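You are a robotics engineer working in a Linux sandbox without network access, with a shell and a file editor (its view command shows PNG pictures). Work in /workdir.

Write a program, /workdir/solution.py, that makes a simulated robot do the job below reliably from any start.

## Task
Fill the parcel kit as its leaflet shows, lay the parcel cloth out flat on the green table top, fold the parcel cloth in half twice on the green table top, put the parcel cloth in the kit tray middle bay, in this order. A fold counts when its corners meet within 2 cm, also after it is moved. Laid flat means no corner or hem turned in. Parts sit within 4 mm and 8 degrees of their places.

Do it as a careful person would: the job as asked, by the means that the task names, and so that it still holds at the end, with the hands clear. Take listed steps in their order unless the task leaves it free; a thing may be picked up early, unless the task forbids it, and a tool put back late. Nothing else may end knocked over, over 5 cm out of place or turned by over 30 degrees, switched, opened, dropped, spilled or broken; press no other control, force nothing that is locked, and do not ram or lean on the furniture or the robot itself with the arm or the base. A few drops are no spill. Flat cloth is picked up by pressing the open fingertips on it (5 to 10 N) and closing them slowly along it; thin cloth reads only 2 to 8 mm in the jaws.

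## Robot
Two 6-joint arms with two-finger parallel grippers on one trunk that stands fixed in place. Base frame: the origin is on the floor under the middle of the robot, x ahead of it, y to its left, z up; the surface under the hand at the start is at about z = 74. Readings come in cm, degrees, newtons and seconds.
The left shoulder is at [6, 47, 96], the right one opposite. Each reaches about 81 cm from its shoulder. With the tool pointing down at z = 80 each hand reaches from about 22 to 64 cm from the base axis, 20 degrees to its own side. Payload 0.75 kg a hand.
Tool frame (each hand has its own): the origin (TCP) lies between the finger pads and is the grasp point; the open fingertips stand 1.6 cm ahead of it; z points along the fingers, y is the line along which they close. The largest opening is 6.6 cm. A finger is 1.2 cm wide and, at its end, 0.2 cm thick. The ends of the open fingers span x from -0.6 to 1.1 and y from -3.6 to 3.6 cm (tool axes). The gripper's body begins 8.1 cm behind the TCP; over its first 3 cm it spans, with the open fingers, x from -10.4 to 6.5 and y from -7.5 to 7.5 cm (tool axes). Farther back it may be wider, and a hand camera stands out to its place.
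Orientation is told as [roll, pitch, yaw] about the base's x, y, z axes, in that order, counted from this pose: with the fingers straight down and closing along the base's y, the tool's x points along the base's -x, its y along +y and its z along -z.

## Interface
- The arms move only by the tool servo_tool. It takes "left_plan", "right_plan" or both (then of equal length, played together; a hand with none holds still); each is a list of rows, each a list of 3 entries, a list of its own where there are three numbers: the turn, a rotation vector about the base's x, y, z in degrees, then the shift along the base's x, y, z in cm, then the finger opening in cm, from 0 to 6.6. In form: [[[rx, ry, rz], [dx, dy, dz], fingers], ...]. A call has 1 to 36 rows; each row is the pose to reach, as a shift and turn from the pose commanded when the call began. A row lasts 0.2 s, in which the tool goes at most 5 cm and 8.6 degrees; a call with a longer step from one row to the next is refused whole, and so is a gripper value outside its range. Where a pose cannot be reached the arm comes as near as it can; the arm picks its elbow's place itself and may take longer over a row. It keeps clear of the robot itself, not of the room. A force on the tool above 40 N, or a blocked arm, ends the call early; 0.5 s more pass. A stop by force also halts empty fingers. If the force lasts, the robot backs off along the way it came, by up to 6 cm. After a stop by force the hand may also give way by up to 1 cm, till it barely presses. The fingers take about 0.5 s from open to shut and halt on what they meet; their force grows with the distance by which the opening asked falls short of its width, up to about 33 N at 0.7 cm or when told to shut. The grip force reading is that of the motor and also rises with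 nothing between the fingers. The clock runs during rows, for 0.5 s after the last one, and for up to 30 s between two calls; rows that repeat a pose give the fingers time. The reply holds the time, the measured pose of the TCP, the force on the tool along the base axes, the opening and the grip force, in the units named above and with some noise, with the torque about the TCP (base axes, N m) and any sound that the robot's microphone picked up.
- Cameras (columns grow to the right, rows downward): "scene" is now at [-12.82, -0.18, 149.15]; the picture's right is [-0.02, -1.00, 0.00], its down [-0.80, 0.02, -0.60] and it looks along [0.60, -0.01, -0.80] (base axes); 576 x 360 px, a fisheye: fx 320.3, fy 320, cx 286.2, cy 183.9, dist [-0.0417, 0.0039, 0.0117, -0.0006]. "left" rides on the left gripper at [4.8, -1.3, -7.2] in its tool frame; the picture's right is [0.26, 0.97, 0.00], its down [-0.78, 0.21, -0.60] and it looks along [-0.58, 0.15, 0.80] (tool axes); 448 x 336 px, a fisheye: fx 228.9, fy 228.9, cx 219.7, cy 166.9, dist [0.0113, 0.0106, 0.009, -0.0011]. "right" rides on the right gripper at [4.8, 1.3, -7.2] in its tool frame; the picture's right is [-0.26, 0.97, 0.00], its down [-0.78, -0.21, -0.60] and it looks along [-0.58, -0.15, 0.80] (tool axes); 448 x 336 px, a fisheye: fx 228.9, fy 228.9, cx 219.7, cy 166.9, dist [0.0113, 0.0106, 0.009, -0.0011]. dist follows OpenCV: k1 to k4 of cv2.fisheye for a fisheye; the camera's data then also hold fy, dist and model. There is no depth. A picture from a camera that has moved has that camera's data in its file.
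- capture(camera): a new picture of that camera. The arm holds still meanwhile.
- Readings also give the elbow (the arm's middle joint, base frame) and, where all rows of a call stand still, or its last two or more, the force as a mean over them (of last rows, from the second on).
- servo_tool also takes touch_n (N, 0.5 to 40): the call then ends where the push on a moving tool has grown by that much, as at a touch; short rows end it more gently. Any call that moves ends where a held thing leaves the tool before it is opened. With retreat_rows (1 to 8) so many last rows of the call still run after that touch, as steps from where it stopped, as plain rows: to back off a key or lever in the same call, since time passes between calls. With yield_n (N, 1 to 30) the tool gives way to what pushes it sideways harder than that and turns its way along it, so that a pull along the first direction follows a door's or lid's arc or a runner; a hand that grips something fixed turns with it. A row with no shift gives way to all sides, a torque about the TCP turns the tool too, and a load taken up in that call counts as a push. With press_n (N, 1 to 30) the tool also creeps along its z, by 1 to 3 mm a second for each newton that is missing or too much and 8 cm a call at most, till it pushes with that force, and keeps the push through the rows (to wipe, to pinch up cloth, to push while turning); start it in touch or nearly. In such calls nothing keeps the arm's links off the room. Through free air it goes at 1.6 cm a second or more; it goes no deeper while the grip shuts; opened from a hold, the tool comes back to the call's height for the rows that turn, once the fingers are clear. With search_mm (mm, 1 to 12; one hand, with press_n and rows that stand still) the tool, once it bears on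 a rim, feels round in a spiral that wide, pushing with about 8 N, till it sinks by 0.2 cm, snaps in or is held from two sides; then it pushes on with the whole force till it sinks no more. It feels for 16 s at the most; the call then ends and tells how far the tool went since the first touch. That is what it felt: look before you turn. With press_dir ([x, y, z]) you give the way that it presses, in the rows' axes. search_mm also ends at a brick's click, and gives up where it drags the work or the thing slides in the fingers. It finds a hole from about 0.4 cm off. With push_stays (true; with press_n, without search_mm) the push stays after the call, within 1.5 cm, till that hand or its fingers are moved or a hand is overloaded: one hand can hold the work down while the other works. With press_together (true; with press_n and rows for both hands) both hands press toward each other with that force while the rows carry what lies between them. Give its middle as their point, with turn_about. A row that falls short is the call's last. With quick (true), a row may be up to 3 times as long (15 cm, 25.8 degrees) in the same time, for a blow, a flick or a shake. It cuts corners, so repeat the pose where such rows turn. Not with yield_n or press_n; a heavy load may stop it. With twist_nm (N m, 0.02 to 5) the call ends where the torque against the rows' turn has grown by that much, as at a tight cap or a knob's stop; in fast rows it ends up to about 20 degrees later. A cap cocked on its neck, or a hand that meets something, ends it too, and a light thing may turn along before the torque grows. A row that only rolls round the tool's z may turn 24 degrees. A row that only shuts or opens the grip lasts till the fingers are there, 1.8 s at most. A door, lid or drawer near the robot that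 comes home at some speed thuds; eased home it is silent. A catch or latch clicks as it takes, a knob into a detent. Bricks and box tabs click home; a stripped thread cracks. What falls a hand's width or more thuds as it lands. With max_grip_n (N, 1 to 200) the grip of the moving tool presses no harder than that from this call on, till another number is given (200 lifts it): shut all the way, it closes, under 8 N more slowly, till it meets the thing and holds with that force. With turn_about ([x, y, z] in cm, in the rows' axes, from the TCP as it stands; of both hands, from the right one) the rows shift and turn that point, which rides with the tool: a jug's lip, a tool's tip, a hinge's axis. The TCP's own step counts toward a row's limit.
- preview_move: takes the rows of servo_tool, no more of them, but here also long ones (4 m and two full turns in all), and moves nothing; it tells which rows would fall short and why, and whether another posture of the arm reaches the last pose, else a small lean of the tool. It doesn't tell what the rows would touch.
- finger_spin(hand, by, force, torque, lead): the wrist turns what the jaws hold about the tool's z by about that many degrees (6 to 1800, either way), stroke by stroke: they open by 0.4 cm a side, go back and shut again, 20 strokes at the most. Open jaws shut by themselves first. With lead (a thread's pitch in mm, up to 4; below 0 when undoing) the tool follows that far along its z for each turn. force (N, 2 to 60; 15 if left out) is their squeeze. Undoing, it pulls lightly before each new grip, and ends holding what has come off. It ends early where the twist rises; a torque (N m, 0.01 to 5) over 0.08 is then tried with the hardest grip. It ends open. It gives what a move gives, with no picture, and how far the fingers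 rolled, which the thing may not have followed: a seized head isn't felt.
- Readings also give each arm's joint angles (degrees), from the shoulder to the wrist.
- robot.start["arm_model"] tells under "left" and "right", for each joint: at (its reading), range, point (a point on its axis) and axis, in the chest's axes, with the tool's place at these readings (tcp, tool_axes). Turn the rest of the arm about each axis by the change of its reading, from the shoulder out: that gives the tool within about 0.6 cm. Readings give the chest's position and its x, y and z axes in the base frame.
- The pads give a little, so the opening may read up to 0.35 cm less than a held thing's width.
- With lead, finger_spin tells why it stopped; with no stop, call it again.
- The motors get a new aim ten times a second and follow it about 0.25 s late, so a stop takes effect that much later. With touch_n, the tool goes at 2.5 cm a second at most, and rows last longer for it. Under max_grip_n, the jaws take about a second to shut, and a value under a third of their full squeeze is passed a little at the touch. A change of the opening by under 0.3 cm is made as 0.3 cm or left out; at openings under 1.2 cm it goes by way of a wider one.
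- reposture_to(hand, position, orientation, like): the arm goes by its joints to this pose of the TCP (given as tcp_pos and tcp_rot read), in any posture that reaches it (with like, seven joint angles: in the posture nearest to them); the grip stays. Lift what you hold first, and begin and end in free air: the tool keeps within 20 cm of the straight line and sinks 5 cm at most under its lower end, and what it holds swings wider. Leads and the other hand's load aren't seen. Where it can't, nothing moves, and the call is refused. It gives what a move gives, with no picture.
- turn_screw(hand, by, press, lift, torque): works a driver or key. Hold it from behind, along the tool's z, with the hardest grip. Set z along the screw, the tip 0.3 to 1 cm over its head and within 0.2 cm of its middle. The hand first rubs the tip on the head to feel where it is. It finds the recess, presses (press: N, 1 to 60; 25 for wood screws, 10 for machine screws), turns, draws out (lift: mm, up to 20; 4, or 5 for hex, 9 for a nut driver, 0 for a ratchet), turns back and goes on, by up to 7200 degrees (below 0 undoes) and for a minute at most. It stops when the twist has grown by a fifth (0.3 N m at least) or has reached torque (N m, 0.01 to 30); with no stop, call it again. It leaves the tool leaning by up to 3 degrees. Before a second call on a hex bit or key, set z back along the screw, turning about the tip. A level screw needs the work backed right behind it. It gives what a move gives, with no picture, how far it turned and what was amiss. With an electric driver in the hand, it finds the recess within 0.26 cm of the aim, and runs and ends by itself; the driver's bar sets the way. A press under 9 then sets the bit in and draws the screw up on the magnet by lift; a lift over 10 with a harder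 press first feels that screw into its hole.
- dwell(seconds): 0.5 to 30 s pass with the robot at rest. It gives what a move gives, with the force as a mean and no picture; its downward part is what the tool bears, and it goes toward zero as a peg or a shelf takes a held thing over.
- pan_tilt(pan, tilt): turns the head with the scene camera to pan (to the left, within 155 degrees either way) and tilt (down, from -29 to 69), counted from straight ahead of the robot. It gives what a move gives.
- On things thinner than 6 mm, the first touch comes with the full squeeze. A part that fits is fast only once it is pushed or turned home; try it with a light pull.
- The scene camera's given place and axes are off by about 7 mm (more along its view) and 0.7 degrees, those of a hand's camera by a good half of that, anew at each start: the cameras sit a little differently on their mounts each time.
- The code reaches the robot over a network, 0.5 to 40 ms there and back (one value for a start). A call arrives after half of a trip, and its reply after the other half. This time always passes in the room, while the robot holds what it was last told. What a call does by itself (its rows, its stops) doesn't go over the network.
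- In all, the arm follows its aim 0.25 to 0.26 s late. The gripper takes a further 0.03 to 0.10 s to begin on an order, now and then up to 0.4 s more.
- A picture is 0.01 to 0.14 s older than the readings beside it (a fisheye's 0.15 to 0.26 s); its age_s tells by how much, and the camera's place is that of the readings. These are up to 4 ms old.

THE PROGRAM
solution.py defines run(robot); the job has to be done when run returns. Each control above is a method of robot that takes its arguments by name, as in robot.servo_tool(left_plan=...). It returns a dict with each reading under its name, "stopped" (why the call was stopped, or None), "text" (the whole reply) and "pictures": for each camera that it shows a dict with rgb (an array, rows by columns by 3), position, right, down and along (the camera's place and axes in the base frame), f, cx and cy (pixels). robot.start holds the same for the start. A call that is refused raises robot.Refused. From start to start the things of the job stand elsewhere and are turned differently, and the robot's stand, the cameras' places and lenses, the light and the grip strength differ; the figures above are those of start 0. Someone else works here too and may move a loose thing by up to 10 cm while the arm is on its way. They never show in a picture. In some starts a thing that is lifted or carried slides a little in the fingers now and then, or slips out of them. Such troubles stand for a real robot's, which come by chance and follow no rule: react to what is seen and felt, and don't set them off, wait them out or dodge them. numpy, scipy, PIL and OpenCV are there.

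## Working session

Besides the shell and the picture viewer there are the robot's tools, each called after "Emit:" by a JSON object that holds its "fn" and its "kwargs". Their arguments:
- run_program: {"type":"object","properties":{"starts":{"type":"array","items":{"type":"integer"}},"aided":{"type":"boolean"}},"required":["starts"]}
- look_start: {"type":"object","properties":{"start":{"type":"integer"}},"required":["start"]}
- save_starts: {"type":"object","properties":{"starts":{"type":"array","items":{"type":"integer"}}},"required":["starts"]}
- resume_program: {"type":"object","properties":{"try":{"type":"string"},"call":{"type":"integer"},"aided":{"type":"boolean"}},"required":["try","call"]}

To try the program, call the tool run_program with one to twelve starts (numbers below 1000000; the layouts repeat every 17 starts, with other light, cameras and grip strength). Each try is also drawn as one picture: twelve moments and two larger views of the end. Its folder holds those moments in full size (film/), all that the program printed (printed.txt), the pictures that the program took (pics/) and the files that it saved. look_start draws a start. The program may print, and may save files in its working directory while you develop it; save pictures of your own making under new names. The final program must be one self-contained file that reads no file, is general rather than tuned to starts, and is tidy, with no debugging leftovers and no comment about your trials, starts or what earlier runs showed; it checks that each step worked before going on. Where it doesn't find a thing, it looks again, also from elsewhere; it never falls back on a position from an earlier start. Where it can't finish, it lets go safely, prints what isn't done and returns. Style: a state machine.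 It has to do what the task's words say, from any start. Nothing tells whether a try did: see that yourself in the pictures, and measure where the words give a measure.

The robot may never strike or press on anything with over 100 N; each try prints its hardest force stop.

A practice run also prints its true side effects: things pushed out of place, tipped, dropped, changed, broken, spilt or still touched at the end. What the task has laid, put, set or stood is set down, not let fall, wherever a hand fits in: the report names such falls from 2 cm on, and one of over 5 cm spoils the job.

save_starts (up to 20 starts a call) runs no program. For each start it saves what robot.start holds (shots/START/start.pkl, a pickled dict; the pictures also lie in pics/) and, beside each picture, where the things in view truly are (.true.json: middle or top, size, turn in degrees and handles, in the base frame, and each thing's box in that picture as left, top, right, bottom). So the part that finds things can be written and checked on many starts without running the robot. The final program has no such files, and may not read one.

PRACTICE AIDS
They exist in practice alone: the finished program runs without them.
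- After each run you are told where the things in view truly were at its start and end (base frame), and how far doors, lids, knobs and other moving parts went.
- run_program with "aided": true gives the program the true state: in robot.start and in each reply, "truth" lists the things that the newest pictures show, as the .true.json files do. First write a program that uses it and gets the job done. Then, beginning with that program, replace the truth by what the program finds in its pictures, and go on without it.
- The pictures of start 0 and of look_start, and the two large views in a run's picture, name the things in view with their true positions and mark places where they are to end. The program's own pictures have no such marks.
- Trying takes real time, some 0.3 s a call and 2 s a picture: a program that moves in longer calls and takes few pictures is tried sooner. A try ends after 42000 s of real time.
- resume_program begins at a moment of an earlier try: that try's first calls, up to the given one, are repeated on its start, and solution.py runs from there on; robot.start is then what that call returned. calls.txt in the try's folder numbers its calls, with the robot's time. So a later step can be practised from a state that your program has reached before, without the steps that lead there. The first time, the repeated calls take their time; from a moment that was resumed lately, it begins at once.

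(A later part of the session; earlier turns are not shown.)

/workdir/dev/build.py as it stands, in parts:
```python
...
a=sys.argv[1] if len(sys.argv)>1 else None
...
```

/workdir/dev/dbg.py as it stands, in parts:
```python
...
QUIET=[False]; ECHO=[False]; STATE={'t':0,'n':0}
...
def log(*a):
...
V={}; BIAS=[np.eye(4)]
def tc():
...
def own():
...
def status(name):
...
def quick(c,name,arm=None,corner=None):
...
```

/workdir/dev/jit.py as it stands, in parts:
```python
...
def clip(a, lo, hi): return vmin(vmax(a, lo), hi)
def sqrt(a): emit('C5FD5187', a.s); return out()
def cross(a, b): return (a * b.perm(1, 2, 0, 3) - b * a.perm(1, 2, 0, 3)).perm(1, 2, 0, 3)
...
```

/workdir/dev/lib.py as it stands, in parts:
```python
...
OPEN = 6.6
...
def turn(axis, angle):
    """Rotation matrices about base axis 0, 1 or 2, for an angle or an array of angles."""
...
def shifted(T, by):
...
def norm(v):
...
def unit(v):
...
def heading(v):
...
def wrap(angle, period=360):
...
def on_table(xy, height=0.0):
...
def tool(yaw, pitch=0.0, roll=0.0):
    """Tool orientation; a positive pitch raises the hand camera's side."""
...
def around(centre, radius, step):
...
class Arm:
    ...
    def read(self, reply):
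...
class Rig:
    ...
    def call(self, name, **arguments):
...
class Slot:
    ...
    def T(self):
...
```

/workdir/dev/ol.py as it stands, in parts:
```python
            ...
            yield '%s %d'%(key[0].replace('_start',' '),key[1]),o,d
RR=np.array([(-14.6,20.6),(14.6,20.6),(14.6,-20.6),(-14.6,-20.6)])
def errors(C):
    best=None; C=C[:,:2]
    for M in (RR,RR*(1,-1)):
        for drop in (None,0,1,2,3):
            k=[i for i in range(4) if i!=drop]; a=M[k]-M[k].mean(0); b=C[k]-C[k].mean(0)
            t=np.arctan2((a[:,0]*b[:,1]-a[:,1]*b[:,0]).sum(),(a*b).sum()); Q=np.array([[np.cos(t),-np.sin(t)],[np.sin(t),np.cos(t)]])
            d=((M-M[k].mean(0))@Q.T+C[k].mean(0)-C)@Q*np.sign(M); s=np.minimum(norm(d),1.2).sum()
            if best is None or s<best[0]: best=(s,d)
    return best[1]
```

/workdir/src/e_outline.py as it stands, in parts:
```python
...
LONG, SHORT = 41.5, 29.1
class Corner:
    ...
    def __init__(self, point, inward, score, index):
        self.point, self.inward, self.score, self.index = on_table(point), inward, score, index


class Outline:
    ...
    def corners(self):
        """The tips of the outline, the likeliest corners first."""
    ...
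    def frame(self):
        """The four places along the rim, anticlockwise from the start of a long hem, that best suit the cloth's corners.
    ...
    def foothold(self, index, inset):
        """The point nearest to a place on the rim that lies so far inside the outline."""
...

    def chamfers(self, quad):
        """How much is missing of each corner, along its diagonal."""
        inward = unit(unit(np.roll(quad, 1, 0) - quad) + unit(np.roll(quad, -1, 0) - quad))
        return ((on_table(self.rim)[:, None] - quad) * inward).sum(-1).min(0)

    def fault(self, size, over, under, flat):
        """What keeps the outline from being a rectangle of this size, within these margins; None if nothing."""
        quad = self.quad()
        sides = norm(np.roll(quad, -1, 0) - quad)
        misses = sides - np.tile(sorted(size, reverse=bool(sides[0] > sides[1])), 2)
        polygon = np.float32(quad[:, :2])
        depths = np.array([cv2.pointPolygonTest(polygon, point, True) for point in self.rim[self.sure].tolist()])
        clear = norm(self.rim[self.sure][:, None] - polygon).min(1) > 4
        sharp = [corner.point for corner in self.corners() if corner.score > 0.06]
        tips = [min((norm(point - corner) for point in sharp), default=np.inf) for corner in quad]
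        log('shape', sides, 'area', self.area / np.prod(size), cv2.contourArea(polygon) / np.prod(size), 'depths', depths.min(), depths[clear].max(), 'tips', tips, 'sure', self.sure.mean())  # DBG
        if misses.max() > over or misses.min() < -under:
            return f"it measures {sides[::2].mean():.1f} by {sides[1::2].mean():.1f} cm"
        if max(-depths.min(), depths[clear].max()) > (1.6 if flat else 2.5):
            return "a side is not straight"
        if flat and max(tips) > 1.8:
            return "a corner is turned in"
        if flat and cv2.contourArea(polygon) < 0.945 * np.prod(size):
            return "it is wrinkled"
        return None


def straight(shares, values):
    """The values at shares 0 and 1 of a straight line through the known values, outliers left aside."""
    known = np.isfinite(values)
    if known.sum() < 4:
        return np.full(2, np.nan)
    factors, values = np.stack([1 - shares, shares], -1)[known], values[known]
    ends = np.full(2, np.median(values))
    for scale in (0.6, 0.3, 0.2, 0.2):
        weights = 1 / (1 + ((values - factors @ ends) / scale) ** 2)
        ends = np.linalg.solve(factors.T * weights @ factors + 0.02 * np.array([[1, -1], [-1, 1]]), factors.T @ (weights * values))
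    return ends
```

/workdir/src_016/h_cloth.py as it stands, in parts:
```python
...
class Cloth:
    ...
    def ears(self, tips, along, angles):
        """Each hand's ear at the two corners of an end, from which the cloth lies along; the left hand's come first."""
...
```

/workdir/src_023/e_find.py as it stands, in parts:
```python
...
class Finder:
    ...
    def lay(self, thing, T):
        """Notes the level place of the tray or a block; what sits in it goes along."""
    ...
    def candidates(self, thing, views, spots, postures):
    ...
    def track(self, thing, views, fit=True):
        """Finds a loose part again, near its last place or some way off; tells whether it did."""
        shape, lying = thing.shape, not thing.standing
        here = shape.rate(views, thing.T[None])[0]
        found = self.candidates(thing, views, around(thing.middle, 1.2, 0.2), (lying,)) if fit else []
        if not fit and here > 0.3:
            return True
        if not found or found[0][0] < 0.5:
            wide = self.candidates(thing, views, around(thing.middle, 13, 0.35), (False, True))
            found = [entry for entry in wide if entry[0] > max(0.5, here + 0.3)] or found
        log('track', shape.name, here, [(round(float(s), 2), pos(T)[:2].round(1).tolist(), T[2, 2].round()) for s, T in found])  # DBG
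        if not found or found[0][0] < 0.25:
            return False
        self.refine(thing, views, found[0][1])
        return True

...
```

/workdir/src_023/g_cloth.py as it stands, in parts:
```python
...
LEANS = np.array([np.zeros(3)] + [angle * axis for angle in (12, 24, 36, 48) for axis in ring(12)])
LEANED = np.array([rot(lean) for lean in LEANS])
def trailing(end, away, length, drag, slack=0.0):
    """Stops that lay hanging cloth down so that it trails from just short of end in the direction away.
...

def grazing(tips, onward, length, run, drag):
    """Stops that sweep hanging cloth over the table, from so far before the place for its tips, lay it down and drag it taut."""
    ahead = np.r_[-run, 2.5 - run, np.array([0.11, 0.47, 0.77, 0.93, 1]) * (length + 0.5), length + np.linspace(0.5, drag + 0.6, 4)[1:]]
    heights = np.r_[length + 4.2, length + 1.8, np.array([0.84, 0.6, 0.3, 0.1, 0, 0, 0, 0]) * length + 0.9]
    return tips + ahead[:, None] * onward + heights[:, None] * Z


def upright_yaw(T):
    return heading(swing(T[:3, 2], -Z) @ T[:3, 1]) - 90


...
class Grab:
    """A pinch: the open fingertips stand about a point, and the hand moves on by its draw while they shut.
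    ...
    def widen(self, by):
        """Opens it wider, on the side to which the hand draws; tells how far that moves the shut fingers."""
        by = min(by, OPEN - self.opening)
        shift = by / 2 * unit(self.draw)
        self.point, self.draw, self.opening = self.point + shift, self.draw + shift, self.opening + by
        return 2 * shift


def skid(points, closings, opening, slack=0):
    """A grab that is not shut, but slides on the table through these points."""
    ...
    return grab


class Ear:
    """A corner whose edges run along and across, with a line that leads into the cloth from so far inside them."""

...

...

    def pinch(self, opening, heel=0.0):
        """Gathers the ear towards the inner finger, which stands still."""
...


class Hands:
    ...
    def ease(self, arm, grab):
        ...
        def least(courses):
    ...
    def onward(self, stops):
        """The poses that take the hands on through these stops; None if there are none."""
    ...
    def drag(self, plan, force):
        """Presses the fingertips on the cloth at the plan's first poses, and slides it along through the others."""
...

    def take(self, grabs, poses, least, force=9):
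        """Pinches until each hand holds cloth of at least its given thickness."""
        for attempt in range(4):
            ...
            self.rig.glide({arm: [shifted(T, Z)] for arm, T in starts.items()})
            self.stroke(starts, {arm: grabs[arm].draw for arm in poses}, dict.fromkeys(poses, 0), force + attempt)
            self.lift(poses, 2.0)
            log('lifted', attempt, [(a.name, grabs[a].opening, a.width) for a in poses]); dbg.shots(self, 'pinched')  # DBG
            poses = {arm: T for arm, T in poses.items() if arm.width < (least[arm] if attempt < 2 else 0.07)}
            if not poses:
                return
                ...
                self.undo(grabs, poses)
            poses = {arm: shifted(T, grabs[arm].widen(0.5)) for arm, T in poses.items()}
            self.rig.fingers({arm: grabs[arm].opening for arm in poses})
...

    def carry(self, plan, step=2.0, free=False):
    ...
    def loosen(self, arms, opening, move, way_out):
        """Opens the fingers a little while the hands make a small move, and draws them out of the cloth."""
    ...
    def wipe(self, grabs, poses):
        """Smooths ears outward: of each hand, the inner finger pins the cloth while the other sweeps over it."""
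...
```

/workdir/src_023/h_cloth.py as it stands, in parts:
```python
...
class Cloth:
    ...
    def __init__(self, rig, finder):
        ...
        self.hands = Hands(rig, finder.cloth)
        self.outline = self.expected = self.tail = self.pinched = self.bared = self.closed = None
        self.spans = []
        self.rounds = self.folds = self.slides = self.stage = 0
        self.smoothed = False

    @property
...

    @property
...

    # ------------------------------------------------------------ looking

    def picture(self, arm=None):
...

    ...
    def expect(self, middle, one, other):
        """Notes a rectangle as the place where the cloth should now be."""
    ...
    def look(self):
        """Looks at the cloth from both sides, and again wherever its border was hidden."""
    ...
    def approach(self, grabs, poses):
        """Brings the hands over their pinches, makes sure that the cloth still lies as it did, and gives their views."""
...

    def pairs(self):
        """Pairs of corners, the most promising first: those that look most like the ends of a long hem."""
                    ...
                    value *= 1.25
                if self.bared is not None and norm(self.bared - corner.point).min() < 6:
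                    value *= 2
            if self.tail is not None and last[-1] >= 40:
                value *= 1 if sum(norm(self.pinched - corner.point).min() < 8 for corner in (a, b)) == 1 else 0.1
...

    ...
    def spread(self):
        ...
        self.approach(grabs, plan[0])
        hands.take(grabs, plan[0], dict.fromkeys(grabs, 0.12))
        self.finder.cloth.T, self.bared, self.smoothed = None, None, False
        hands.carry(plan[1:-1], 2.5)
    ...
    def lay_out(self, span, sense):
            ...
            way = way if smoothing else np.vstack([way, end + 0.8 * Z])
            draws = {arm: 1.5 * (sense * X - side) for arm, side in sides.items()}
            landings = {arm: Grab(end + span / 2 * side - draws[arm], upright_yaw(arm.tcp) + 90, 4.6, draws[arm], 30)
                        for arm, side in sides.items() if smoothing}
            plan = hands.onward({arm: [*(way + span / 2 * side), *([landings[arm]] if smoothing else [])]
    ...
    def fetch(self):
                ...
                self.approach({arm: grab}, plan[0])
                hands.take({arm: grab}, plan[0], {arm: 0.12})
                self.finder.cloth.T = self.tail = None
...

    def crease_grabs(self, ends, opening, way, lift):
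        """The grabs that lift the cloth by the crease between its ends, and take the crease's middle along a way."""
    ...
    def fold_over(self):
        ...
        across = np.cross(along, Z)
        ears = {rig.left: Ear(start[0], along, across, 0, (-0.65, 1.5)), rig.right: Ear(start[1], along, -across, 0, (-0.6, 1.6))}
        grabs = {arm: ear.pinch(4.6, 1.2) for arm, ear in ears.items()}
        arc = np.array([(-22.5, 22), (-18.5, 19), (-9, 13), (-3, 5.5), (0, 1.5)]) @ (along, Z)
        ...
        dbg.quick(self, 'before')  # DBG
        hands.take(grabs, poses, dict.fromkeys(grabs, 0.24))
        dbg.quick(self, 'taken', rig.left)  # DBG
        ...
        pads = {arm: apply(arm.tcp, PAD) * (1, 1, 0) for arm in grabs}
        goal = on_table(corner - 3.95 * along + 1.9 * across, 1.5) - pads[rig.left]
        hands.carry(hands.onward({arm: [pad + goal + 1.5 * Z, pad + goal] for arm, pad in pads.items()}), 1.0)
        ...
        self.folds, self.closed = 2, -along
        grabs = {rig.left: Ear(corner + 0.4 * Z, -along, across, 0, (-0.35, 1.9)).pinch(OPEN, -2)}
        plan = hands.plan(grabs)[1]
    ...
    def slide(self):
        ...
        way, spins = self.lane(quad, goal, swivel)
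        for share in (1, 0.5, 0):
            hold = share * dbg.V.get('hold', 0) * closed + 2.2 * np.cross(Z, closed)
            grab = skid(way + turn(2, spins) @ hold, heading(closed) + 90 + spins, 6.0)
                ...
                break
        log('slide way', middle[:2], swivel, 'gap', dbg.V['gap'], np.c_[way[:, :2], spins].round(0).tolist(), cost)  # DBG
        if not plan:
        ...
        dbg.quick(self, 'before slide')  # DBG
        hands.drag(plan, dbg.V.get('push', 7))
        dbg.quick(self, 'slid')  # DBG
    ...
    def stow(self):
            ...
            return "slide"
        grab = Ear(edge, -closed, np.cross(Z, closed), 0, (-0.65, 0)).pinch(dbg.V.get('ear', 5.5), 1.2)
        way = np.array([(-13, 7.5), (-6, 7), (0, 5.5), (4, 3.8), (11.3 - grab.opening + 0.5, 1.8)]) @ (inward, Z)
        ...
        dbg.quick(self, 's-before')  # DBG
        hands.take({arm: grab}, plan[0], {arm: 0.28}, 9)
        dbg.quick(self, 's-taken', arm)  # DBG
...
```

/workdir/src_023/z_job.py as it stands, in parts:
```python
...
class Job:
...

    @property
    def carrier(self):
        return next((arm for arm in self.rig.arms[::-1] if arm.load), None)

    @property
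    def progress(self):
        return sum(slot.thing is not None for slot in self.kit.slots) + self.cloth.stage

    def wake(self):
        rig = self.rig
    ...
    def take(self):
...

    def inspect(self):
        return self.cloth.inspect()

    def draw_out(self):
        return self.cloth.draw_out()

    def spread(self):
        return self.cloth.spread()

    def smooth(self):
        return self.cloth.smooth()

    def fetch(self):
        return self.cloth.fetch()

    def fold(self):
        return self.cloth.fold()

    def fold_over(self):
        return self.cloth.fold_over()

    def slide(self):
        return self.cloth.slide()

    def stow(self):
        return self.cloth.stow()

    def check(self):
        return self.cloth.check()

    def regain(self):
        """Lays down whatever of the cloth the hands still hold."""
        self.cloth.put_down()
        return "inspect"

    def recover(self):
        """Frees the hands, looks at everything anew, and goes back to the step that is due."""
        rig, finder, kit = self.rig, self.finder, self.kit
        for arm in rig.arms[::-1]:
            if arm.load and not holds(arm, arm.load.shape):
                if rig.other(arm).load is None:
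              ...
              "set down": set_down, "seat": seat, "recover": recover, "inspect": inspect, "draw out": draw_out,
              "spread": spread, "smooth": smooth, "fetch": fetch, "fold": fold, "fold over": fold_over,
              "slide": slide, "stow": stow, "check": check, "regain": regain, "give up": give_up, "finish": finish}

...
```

```bash
cd /workdir; python3 - <<'EOF'
def sub(s,a,b,n=1):
    assert s.count(a)>=1,a
    assert n!=1 or s.count(a)==1,(s.count(a),a)
    return s.replace(a,b)
def cut(s,a,b,new=''):
    i=s.index(a); j=s.index(b,i); return s[:i]+new+s[j:]
# ---- kit
p='src/e_find.py'; s=open(p).read()
s=sub(s,'''        if not found or found[0][0] < 0.5:
            wide =''','''        if found:
            otherwise = self.candidates(thing, views, around(thing.middle, 2.5, 0.25), (not lying,))
            found = [entry for entry in otherwise if entry[0] > max(0.6, found[0][0] + 0.14)] or found
        if not found or found[0][0] < 0.5:
            wide =''')
open(p,'w').write(s)
# ---- outline
p='src/e_outline.py'; s=open(p).read()
s=cut(s,'    def chamfers(self, quad):','def straight(','''    def chamfers(self, quad):
        """How much is missing of each of these corners, along its diagonal."""
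        return ((on_table(self.rim)[:, None] - quad) * bisectors(quad)).sum(-1).min(0)

    def fault(self, size, over, under, bow, chamfer=np.inf):
        """What keeps the outline from being a rectangle of this size, within these margins; None if nothing."""
        quad, rim = self.quad(), self.rim[self.sure]
        sides, chamfers = norm(np.roll(quad, -1, 0) - quad), self.chamfers(quad)
        misses = sides - np.tile(sorted(size, reverse=bool(sides[0] > sides[1])), 2)
        depths = np.array([cv2.pointPolygonTest(np.float32(quad[:, :2]), point, True) for point in rim.tolist()])
        clear = (norm(rim[:, None] - quad[:, :2]) > np.clip(2 * chamfers, 4, 12)).all(1)
        log('shape', sides, 'area', self.area / np.prod(size), 'depths', depths.min(initial=0), depths[clear].max(initial=0), 'chamfers', chamfers, 'sure', self.sure.mean())  # DBG
        if not -under <= misses.min() <= misses.max() <= over:
            return f"it measures {sides[::2].mean():.1f} by {sides[1::2].mean():.1f} cm"
        if max(-depths.min(initial=0), depths[clear].max(initial=0)) > bow:
            return "a side is not straight"
        return "a corner is turned in" if chamfers.max() > chamfer else None


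def bisectors(quad):
    """The directions that lead inward from its corners."""
    return unit(unit(np.roll(quad, 1, 0) - quad) + unit(np.roll(quad, -1, 0) - quad))


''')
s=sub(s,'''        self.point, self.inward, self.score, self.index''','''        self.point, self.inward, self.score, self.index''')
open(p,'w').write(s)
# ---- hands
p='src/g_cloth.py'; s=open(p).read()
s=cut(s,'def grazing(','def upright_yaw','''def grazing(tips, length, run):
    """Stops that sweep hanging cloth ahead over the table, from so far before the place for its tips, and then lay it down."""
    ahead = np.r_[-run, 2.5 - run, np.array([0.11, 0.47, 0.77, 0.93, 1]) * (length + 0.5)]
    heights = np.r_[length + 5.2, length + 2.8, np.array([0.84, 0.6, 0.3, 0.1, 0]) * length + 0.7]
    return tips + ahead[:, None] * X + heights[:, None] * Z


''')
s=cut(s,'def skid(','class Ear:','''    @classmethod
    def skid(cls, points, closings, opening, slack=0):
        """A grab that is not shut, but slides on the table through these points."""
        grab, *stops = (cls(point, closing, opening, slack=slack) for point, closing in zip(points, closings))
        grab.stops, grab.spins = stops, np.array(closings[1:]) - closings[0]
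        return grab


class Touch(Grab):
    """Fingertips that only bear on a point, so that the hand may lean any way."""

    def attitudes(self, yaw):
        return LEANED @ tool(yaw), (norm(LEANS) / 30) ** 2


''').replace('''        return 2 * shift


    @classmethod''','''        return 2 * shift

    @classmethod''')
s=sub(s,'''    def take(self, grabs, poses, least, force=9):
        """Pinches until each hand holds cloth of at least its given thickness."""''','''    def take(self, grabs, poses, least, most=None):
        """Pinches until the hands hold cloth at least so thick, and none holds more than its most."""''')
s=sub(s,'force + attempt)','9 + attempt)')
s=sub(s,'''            poses = {arm: T for arm, T in poses.items() if arm.width < (least[arm] if attempt < 2 else 0.07)}
''','''            poses = {arm: T for arm, T in poses.items() if arm.width < 0.07
                     or attempt < 2 and not least <= arm.width <= (most or {}).get(arm, OPEN)}
''')
s=sub(s,'widen(0.5)','widen(0.4)')
open(p,'w').write(s)
# ---- cloth
p='src/h_cloth.py'; s=open(p).read()
s=sub(s,'''        self.outline = self.expected = self.tail = self.pinched = self.bared = self.closed = None
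        self.spans = []
        self.rounds = self.folds = self.slides = self.stage = 0
        self.smoothed = False
''','''        self.outline = self.expected = self.tail = self.pinched = self.closed = None
        self.spans, self.remedies = [], []
        self.rounds = self.diagonal = self.folds = self.slides = self.stage = 0
''')
s=sub(s,'''    # ------------------------------------------------------------ looking
''','''    @property
    def place(self):
        """Where the middle of the flat cloth is to lie."""
        front = self.finder.front
        near = np.clip(front + 0.45 * (self.board - front - SHORT), front + 0.4, max(23, front + 3))
        return on_table((near + SHORT / 2, max(9.3, self.wall + 26)))

    # ------------------------------------------------------------ looking
''')
s=cut(s,'    def inspect(self):','    def pairs(self):','''    def inspect(self):
        """Tells the step that the cloth is ready for."""
        self.look()
        leeway = np.clip((len(self.remedies) - 4) / 8, 0, 1)
        margins = ((1.3, 1.3 + 0.7 * leeway, 1.2 + 0.4 * leeway, 1.1 + 0.8 * leeway), (2.4, 3.5, 2.5), (2.8, 3.5, 2.5))
        fault = self.outline.fault(self.SIZES[self.folds], *margins[self.folds])
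        fault = dbg.verdict(self, fault)  # DBG
        if not fault:
            self.stage = self.folds + 1
            return ("fold", "fold over", "stow")[self.folds]
        print(f"the cloth is not {'folded well' if self.folds else 'flat'} yet: {fault}")
        self.folds = self.slides = self.stage = 0
        self.remedies.append(self.remedy(margins[0][-1]))
        return self.remedies[-1]

    def remedy(self, chamfer):
        """The next step towards a flat cloth, of whose corners only so much may be missing."""
        outline, since = self.outline, list(itertools.takewhile(lambda step: step != "spread", self.remedies[::-1]))
        if not self.remedies:
            return "draw out"
        if (since[:1] == ["pull"] and len(since) > 1 and since[1] != "draw out" and since.count("untuck") < 3
                and outline.chamfers(outline.quad()).max() > chamfer and not outline.fault(self.SIZES[0], 2.2, 3.0, 2.0)):
            return "untuck"
        log('frame', outline.frame(), outline.area / LONG / SHORT)  # DBG
        if since[:4] != ["pull"] * 4 and outline.area > 0.45 * LONG * SHORT and outline.frame()[0] < 10:
            return "pull"
        return "spread"

    # ------------------------------------------------------------ spreading

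    def draw_out(self):
        """Drags the heap's near lobes apart and towards the robot, which bares the corners that lie in them."""
        hands, points = self.hands, self.outline.chart.xy[self.outline.mask]
        for kind, near, aside in itertools.product((Grab, Touch), (max(29, self.finder.front + 9), 34), (0, -4)):
            ends = on_table((near, max(5 + aside, self.wall + 24))) + np.outer((1, -1), 17 * Y)
            grabs = {}
            for arm, outward, end in zip(self.rig.arms, (150, -127), ends):
                reach = points @ turn(2, outward)[:2, 0]
                start = on_table(points[reach > reach.max() - 3].mean(0))
                way = start + np.array([(0, 0, 0), (0.15, 0.35, 0), (0.35, 0.7, 0), (0.65, 0.92, 0), (1, 1, 0)]) * (end - start)
                grabs[arm] = kind.skid(way, heading(way - arm.shoulder) + 90, 1.8, 30)
            cost, plan = hands.plan(grabs)
            log('draw way', [g.point[:2] for g in grabs.values()], ends[:, :2].tolist(), cost)  # DBG
            if plan:
                self.approach(grabs, plan[0])
                hands.drag(plan, 7)
                self.expect(ends.mean(0) + 11 * X, 28 * X, 38 * Y)
                return "inspect"
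        return "spread"

    def taut(self, indices, scores, middle, axes, inset):
        """The ways of two fingertips that stand so far inside opposite corners, and draw them to their places."""
        outline, starts, ends = self.outline, [], []
        for k in (self.diagonal, self.diagonal + 2):
            back = inset + 1.2 * (scores[k] < 0.2)
            starts.append(outline.foothold(indices[k] + (-1) ** k * int(back / outline.STEP), inset))
            back = np.sqrt(max(norm(starts[-1][:2] - outline.rim[indices[k]]) ** 2 - inset ** 2, inset ** 2))
            over = dbg.V.get('over', 0.9)
            ends.append(middle + (((-1, -1), (1, -1), (1, 1), (-1, 1))[k]
                                  * (np.array((LONG, SHORT)) * (0.5 + over / 50) - (back, inset))) @ axes)
        shares, (first, last) = np.linspace(0, 1, 4), ((a - b) / 2 for a, b in (starts, ends))
        halves = (turn(2, shares * wrap(heading(last) - heading(first))) @ unit(first)
                  * np.linspace(norm(first), norm(last), 4)[:, None])
        middles = np.linspace(np.mean(starts, 0), np.mean(ends, 0), 4)
        return sorted((middles + halves, middles - halves), key=lambda way: -way[:, 1].sum())

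    def pull(self):
        """Presses the fingertips on two opposite corners, and draws the diagonal between them taut."""
        hands, (_, indices, scores) = self.hands, self.outline.frame()
        tips = on_table(self.outline.rim[indices])
        yaw = heading((1, -1, -1, 1) @ -tips)
        axes = turn(2, yaw + np.clip(wrap(90 - yaw, 180), -40, 40)).T[:2]
        self.diagonal = 1 - self.diagonal if self.remedies[-2] == "pull" else norm(tips[:2] - tips[2:]).argmin()
        if len(self.remedies) == 2: self.diagonal = dbg.V.get('first', self.diagonal)  # DBG
        for inset, aside in itertools.product((1.6, 2.6, 3.6), (0, -2.5, 2.5)):
            ways = self.taut(indices, scores, self.place + aside * Y, axes, inset)
            grabs = {arm: Touch.skid(way, np.full(4, heading(way.mean(0) - arm.shoulder) + 90), 0, 15)
                     for arm, way in zip(self.rig.arms, ways)}
            cost, plan = hands.plan(grabs)
            log('pull way', self.diagonal, inset, aside, [way[[0, -1], :2].tolist() for way in ways], cost, plan and [list(plan[k].values()) for k in (0, -1)])  # DBG
            if plan:
                self.approach(grabs, plan[0])
                hands.drag(plan, dbg.V.get('pull force', 6))
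                dbg.status('pulled')  # DBG
                self.tail = None
                self.expect(self.place + aside * Y, LONG * axes[0], SHORT * axes[1])
                return "inspect"
        self.remedies.append("spread")
        return "spread"

    def untuck(self):
        """Lifts the cloth behind its worst corner, so that this hangs free, and lays it back trailing."""
        hands, quad = self.hands, self.outline.quad()
        chamfers = self.outline.chamfers(quad)
        tip, inward, depth = quad[chamfers.argmax()], bisectors(quad)[chamfers.argmax()], np.clip(2 * chamfers.max() + 2.5, 5, 9)
        grab, landing = (Grab(tip + share * depth * inward, heading(inward) + 90, 4.5, slack=15) for share in (1, 1.7))
        grab.stops = [*(grab.point + np.array([(0, 1), (0.3, 0.6)]) @ (depth * inward, (depth + 1) * Z)), landing]
        grab.spins = np.zeros(3)
        for arm in sorted(self.rig.arms, key=lambda arm: hands.ease(arm, grab)):
            cost, plan = hands.plan({arm: grab})
            log('untuck way', arm.name, tip[:2], chamfers, cost)  # DBG
            if plan:
                self.approach({arm: grab}, plan[0])
                hands.take({arm: grab}, plan[0], 0.12)
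                hands.lay({arm: landing}, plan[1:])
                self.expected = self.outline.rim[::10]
                return "inspect"
        self.remedies.append("spread")
        return "spread"

''')
s=sub(s,'''                if self.bared is not None and norm(self.bared - corner.point).min() < 6:
                    value *= 2
''','')
s=sub(s,'hands.take(grabs, plan[0], dict.fromkeys(grabs, 0.12))\n        self.finder.cloth.T, self.bared, self.smoothed = None, None, False','hands.take(grabs, plan[0], 0.12)\n        self.finder.cloth.T = None')
s=sub(s,'''            draws = {arm: 1.5 * (sense * X - side) for arm, side in sides.items()}
            landings = {arm: Grab(end + span / 2 * side - draws[arm], upright_yaw(arm.tcp) + 90, 4.6, draws[arm], 30)
''','''            landings = {arm: Grab(end + span / 2 * side, upright_yaw(arm.tcp) + 90, 4.6, slack=30)
''')
s=cut(s,'    def smooth(self):','    def fetch(self):')
s=sub(s,'plan[0], {arm: 0.12})','plan[0], 0.12)')
s=cut(s,'    def crease_grabs(','    def fold_over(self):','''    def crease_grabs(self, ends, way, lift):
        """The grabs that lift the cloth by the crease between its ends, and take the crease's middle along a way."""
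        across, grabs = unit(ends[0] - ends[1]), {}
        swivel, half = wrap(90 - heading(across)), norm(ends[0] - ends[1]) / 2 - 2.6
        for arm, sense in zip(self.rig.arms, (1, -1)):
            grab = grabs[arm] = Grab(ends.mean(0) + sense * half * across, heading(across) + 90, 4.5)
            middle = ends.mean(0) + lift * Z
            grab.stops = np.vstack([middle + sense * half * across, (middle + way[0]) / 2 + sense * half * turn(2, swivel / 2) @ across,
                                    way + sense * half * Y])
            grab.spins = swivel * np.r_[0, 0.5, np.ones(len(way))]
        return grabs

    def fold(self):
        """Pinches the cloth at both ends of the crease, lifts it so that it hangs double, and lays it down trailing."""
        hands, quad, hang = self.hands, self.outline.quad(), SHORT / 2 - 2.2
        middles = (quad + np.roll(quad, -1, 0)) / 2
        ends = max((middles[::2], middles[1::2]), key=lambda ends: norm(ends[0] - ends[1]))
        for x, y in itertools.product((0, 1.5, -1.5), (13.5, 11.5)):
            tips = on_table((max(29.5, self.finder.front + 6.5) + x, y))
            grabs = self.crease_grabs(ends[np.argsort(-ends[:, 1])], grazing(tips, hang, tips[0] - 20.5), hang + 5.5)
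            cost, plan = hands.plan(grabs)
            log('fold way', ends[:, :2].round(1).tolist(), tips[:2], cost)  # DBG
            if plan:
                break
        else:
            print("the hands do not reach the crease")
            self.remedies.append("pull" if self.remedies[-2:] != ["pull"] * 2 else "spread")
            return self.remedies[-1]
        self.approach(grabs, plan[0])
        dbg.status('before fold')  # DBG
        hands.take(grabs, plan[0], 0.12)
        dbg.quick(self, 'f-taken')  # DBG
        self.finder.cloth.T = self.tail = None
        hands.carry(plan[1:4], 2.0)
        self.rig.call("dwell", seconds=0.5)
        dbg.quick(self, 'f-hanging')  # DBG
        hands.carry(plan[4:6], 1.5)
        dbg.quick(self, 'f-grazed')  # DBG
        hands.carry(plan[6:], 1.5)
        dbg.quick(self, 'f-landed')  # DBG
        hands.loosen(grabs, 3.0, 0.1 * Z, 2.5 * (X + Z))
        dbg.quick(self, 'f-released')  # DBG
        self.expect(tips + SHORT / 4 * X, SHORT / 2 * X, LONG * Y)
        self.folds = 1
        return "inspect"

''')
s=sub(s,'(-0.65, 1.5)), rig.right: Ear(start[1], along, -across, 0, (-0.6, 1.6))}','(-0.6, 1.5)), rig.right: Ear(start[1], along, -across, 0, (-0.6, 1.6))}')
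s=sub(s,'ear.pinch(4.6, 1.2)','ear.pinch(4.7, 1.2)')
s=sub(s,'hands.take(grabs, poses, dict.fromkeys(grabs, 0.24))','hands.take(grabs, poses, 0.24, {rig.left: 0.62})')
s=sub(s,'corner - 3.95 * along','corner - 3.65 * along')
s=cut(s,'''        grabs = {rig.left: Ear(corner + 0.4''','''        return "inspect"

    # ------------------------------------------------------------ stowing''','''        ears = {rig.left: Ear(corner + 0.4 * Z, -along, across, 0, (-0.35, 1.9)),
                rig.right: Ear(corner + 0.4 * Z + norm(start[1] - start[0]) * across, -along, -across, 0, (-0.35, 1.9))}
        for arms in (rig.arms, [rig.left]):
            grabs = {arm: ears[arm].pinch(OPEN, -2) for arm in arms}
            plan = hands.onward({arm: [grab] for arm, grab in grabs.items()})
            log('wipe', len(arms), plan and list(plan[0].values()))  # DBG
            if plan:
                if rig.right not in arms:
                    rig.slide(rig.right, shifted(rig.right.tcp, 4 * Z - 10 * Y))
                hands.wipe(grabs, plan[0])
                dbg.quick(self, 'wiped')  # DBG
                break
''')
s=cut(s,'        for share in (1, 0.5, 0):\n            hold','        log(\'slide way\'','''        grab = Grab.skid(way + turn(2, spins) @ (2.2 * np.cross(Z, closed)), heading(closed) + 90 + spins, 6.0)
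        cost, plan = hands.plan({arm: grab})
''')
s=sub(s,"dbg.V.get('push', 7)","7")
s=sub(s,"dbg.V.get('ear', 5.5)","5.5")
s=sub(s,"plan[0], {arm: 0.28}, 9)","plan[0], 0.28)")
open(p,'w').write(s)
p='src/z_job.py'; s=open(p).read()
s=sub(s,'''    def smooth(self):
        return self.cloth.smooth()
''','''    def pull(self):
        return self.cloth.pull()

    def untuck(self):
        return self.cloth.untuck()
''')
s=sub(s,'''"spread": spread, "smooth": smooth, "fetch": fetch, "fold": fold, "fold over": fold_over,
              "slide": slide,''','''"pull": pull, "untuck": untuck, "spread": spread, "fetch": fetch, "fold": fold, "fold over": fold_over,
              "slide": slide,''')
open(p,'w').write(s)
open('dev/dbg.py','a').write('''RR=np.array([(-14.6,20.6),(14.6,20.6),(14.6,-20.6),(-14.6,-20.6)])
def errors(C):
    "how far each true corner lies inward of the best rectangle: (across, along)"
    best=None; C=C[:,:2]; norm=lambda a:np.linalg.norm(a,axis=-1)
    for M in (RR,RR*(1,-1)):
        for drop in (None,0,1,2,3):
            k=[i for i in range(4) if i!=drop]; a=M[k]-M[k].mean(0); b=C[k]-C[k].mean(0)
            t=np.arctan2((a[:,0]*b[:,1]-a[:,1]*b[:,0]).sum(),(a*b).sum()); Q=np.array([[np.cos(t),-np.sin(t)],[np.sin(t),np.cos(t)]])
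            d=((M-M[k].mean(0))@Q.T+C[k].mean(0)-C)@Q*np.sign(M); s=np.minimum(norm(d),1.2).sum()
            if best is None or s<best[0]: best=(s,d)
    return best[1]
def verdict(c,fault):
    C=own()
    if C is None or ECHO[0] or QUIET[0]: return fault
    if c.folds:
        log('XP verdict',c.folds,fault); quick(c,'looked')
        return None if V.get('go on') else fault
    e=errors(C); worst=np.linalg.norm(e,axis=1).max()
    log('XP verdict',0,fault,'| worst %.1f'%worst,e.round(1).tolist(),'z',(C[:,2]-74).round(1).tolist(),'open',tc()['lies_open'],c.remedies)
    if not fault and worst>1.5 and V.get('veto',0)>0: V['veto']-=1; return 'VETO'
    return fault
''')
EOF
python3 dev/build.py dev; grep -n "dbg.V" src/*.py | grep -v "# DBG"; cat dev/t22.py | head -30
```

```text
src/h_cloth.py:172:            over = dbg.V.get('over', 0.9)
src/h_cloth.py:197:                hands.drag(plan, dbg.V.get('pull force', 6))
# the cloth states on the kinematic stand-in with a drawn cloth
import sys,time,os; sys.path.insert(0,'/workdir/dev')
import fake,dbg
G={'__name__':'x'}; exec(compile(open('/workdir/solution.py').read(),'/workdir/solution.py','exec'),G); globals().update({k:v for k,v in G.items() if k[0]!='_'})
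dbg.ECHO[0]=False; dbg.QUIET[0]=True; L=[]
G['log']=lambda *a: L.append(a)
def tilts(Ts): return [round(float(np.degrees(np.arccos(-T[2,2])))) for T in Ts or []]
def rect(m,a,b): return np.array([m+s*a/2+t*b/2 for s,t in ((1,1),(1,-1),(-1,-1),(-1,1))])
def step(job,st):
    t0,r0=time.process_time(),job.rig.robot.t
    try: n=job.STATES[st](job)
    except Retry as e: n='RETRY '+str(e)
    return '%s>%s %.0fcpu %.0fs'%(st,n,time.process_time()-t0,job.rig.robot.t-r0)
def got(k,f): 
    r=[f(a) for a in L if a[0]==k]; return dbg.fmt(r)
for s in eval(sys.argv[1]):
    job=fake.make(G,s); R=job.rig.robot; c=job.cloth; print('==',s,'front',job.finder.front,'board %.1f wall %.1f'%(c.board,c.wall),flush=True)
    c.hands.stretch=lambda p:[37,25,41.5,18][s%4] if 'spans' in sys.argv else 36.8
    c.left_behind=lambda *a: False
    f=job.finder.front; least=f+(1.3 if f<20 else 2.5); near=np.clip(c.board-SHORT-4.4,least,max(23,least))
    if 'heap' in sys.argv:
        t=next(t for t in R.truth if t['name']=='parcel cloth'); P=np.array(t['corners']+t['own_corners'])[:,:2]; R.poly=cv2.convexHull(np.float32(P))[:,0]
        step(job,'inspect'); print(step(job,'spread'),got('lay',lambda a:(a[1:8],tilts(a[8])))); L.clear()
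    Rz=turn(2,float(s%5-2)*1.5); R.poly=rect(on_table((near+SHORT/2,9.3)),Rz@X*SHORT,Rz@Y*LONG); c.expect(R.poly.mean(0),X*SHORT,Y*LONG); c.tail=X; c.pinched=R.poly; c.spans=[36]
    if 'again' in sys.argv:
        c.pinched=R.poly[2:]; step(job,'inspect'); print(step(job,'spread'),got('lay',lambda a:(a[1:8],tilts(a[8])))); L.clear()
    if 'smooth' in sys.argv:
        print(step(job,'inspect'),step(job,'smooth'),got('smooth',lambda a:(a[1][0],a[2][0],np.round(a[3],1)))); L.clear()
    if 'fold' in sys.argv:
        c.smoothed=True; step(job,'inspect'); print(' ',step(job,'fold'),got('fold way',lambda a:(a[2],a[3])),end=' '); t=[a[2] for a in L if a[0]=='fold way'][-1]; L.clear()
```

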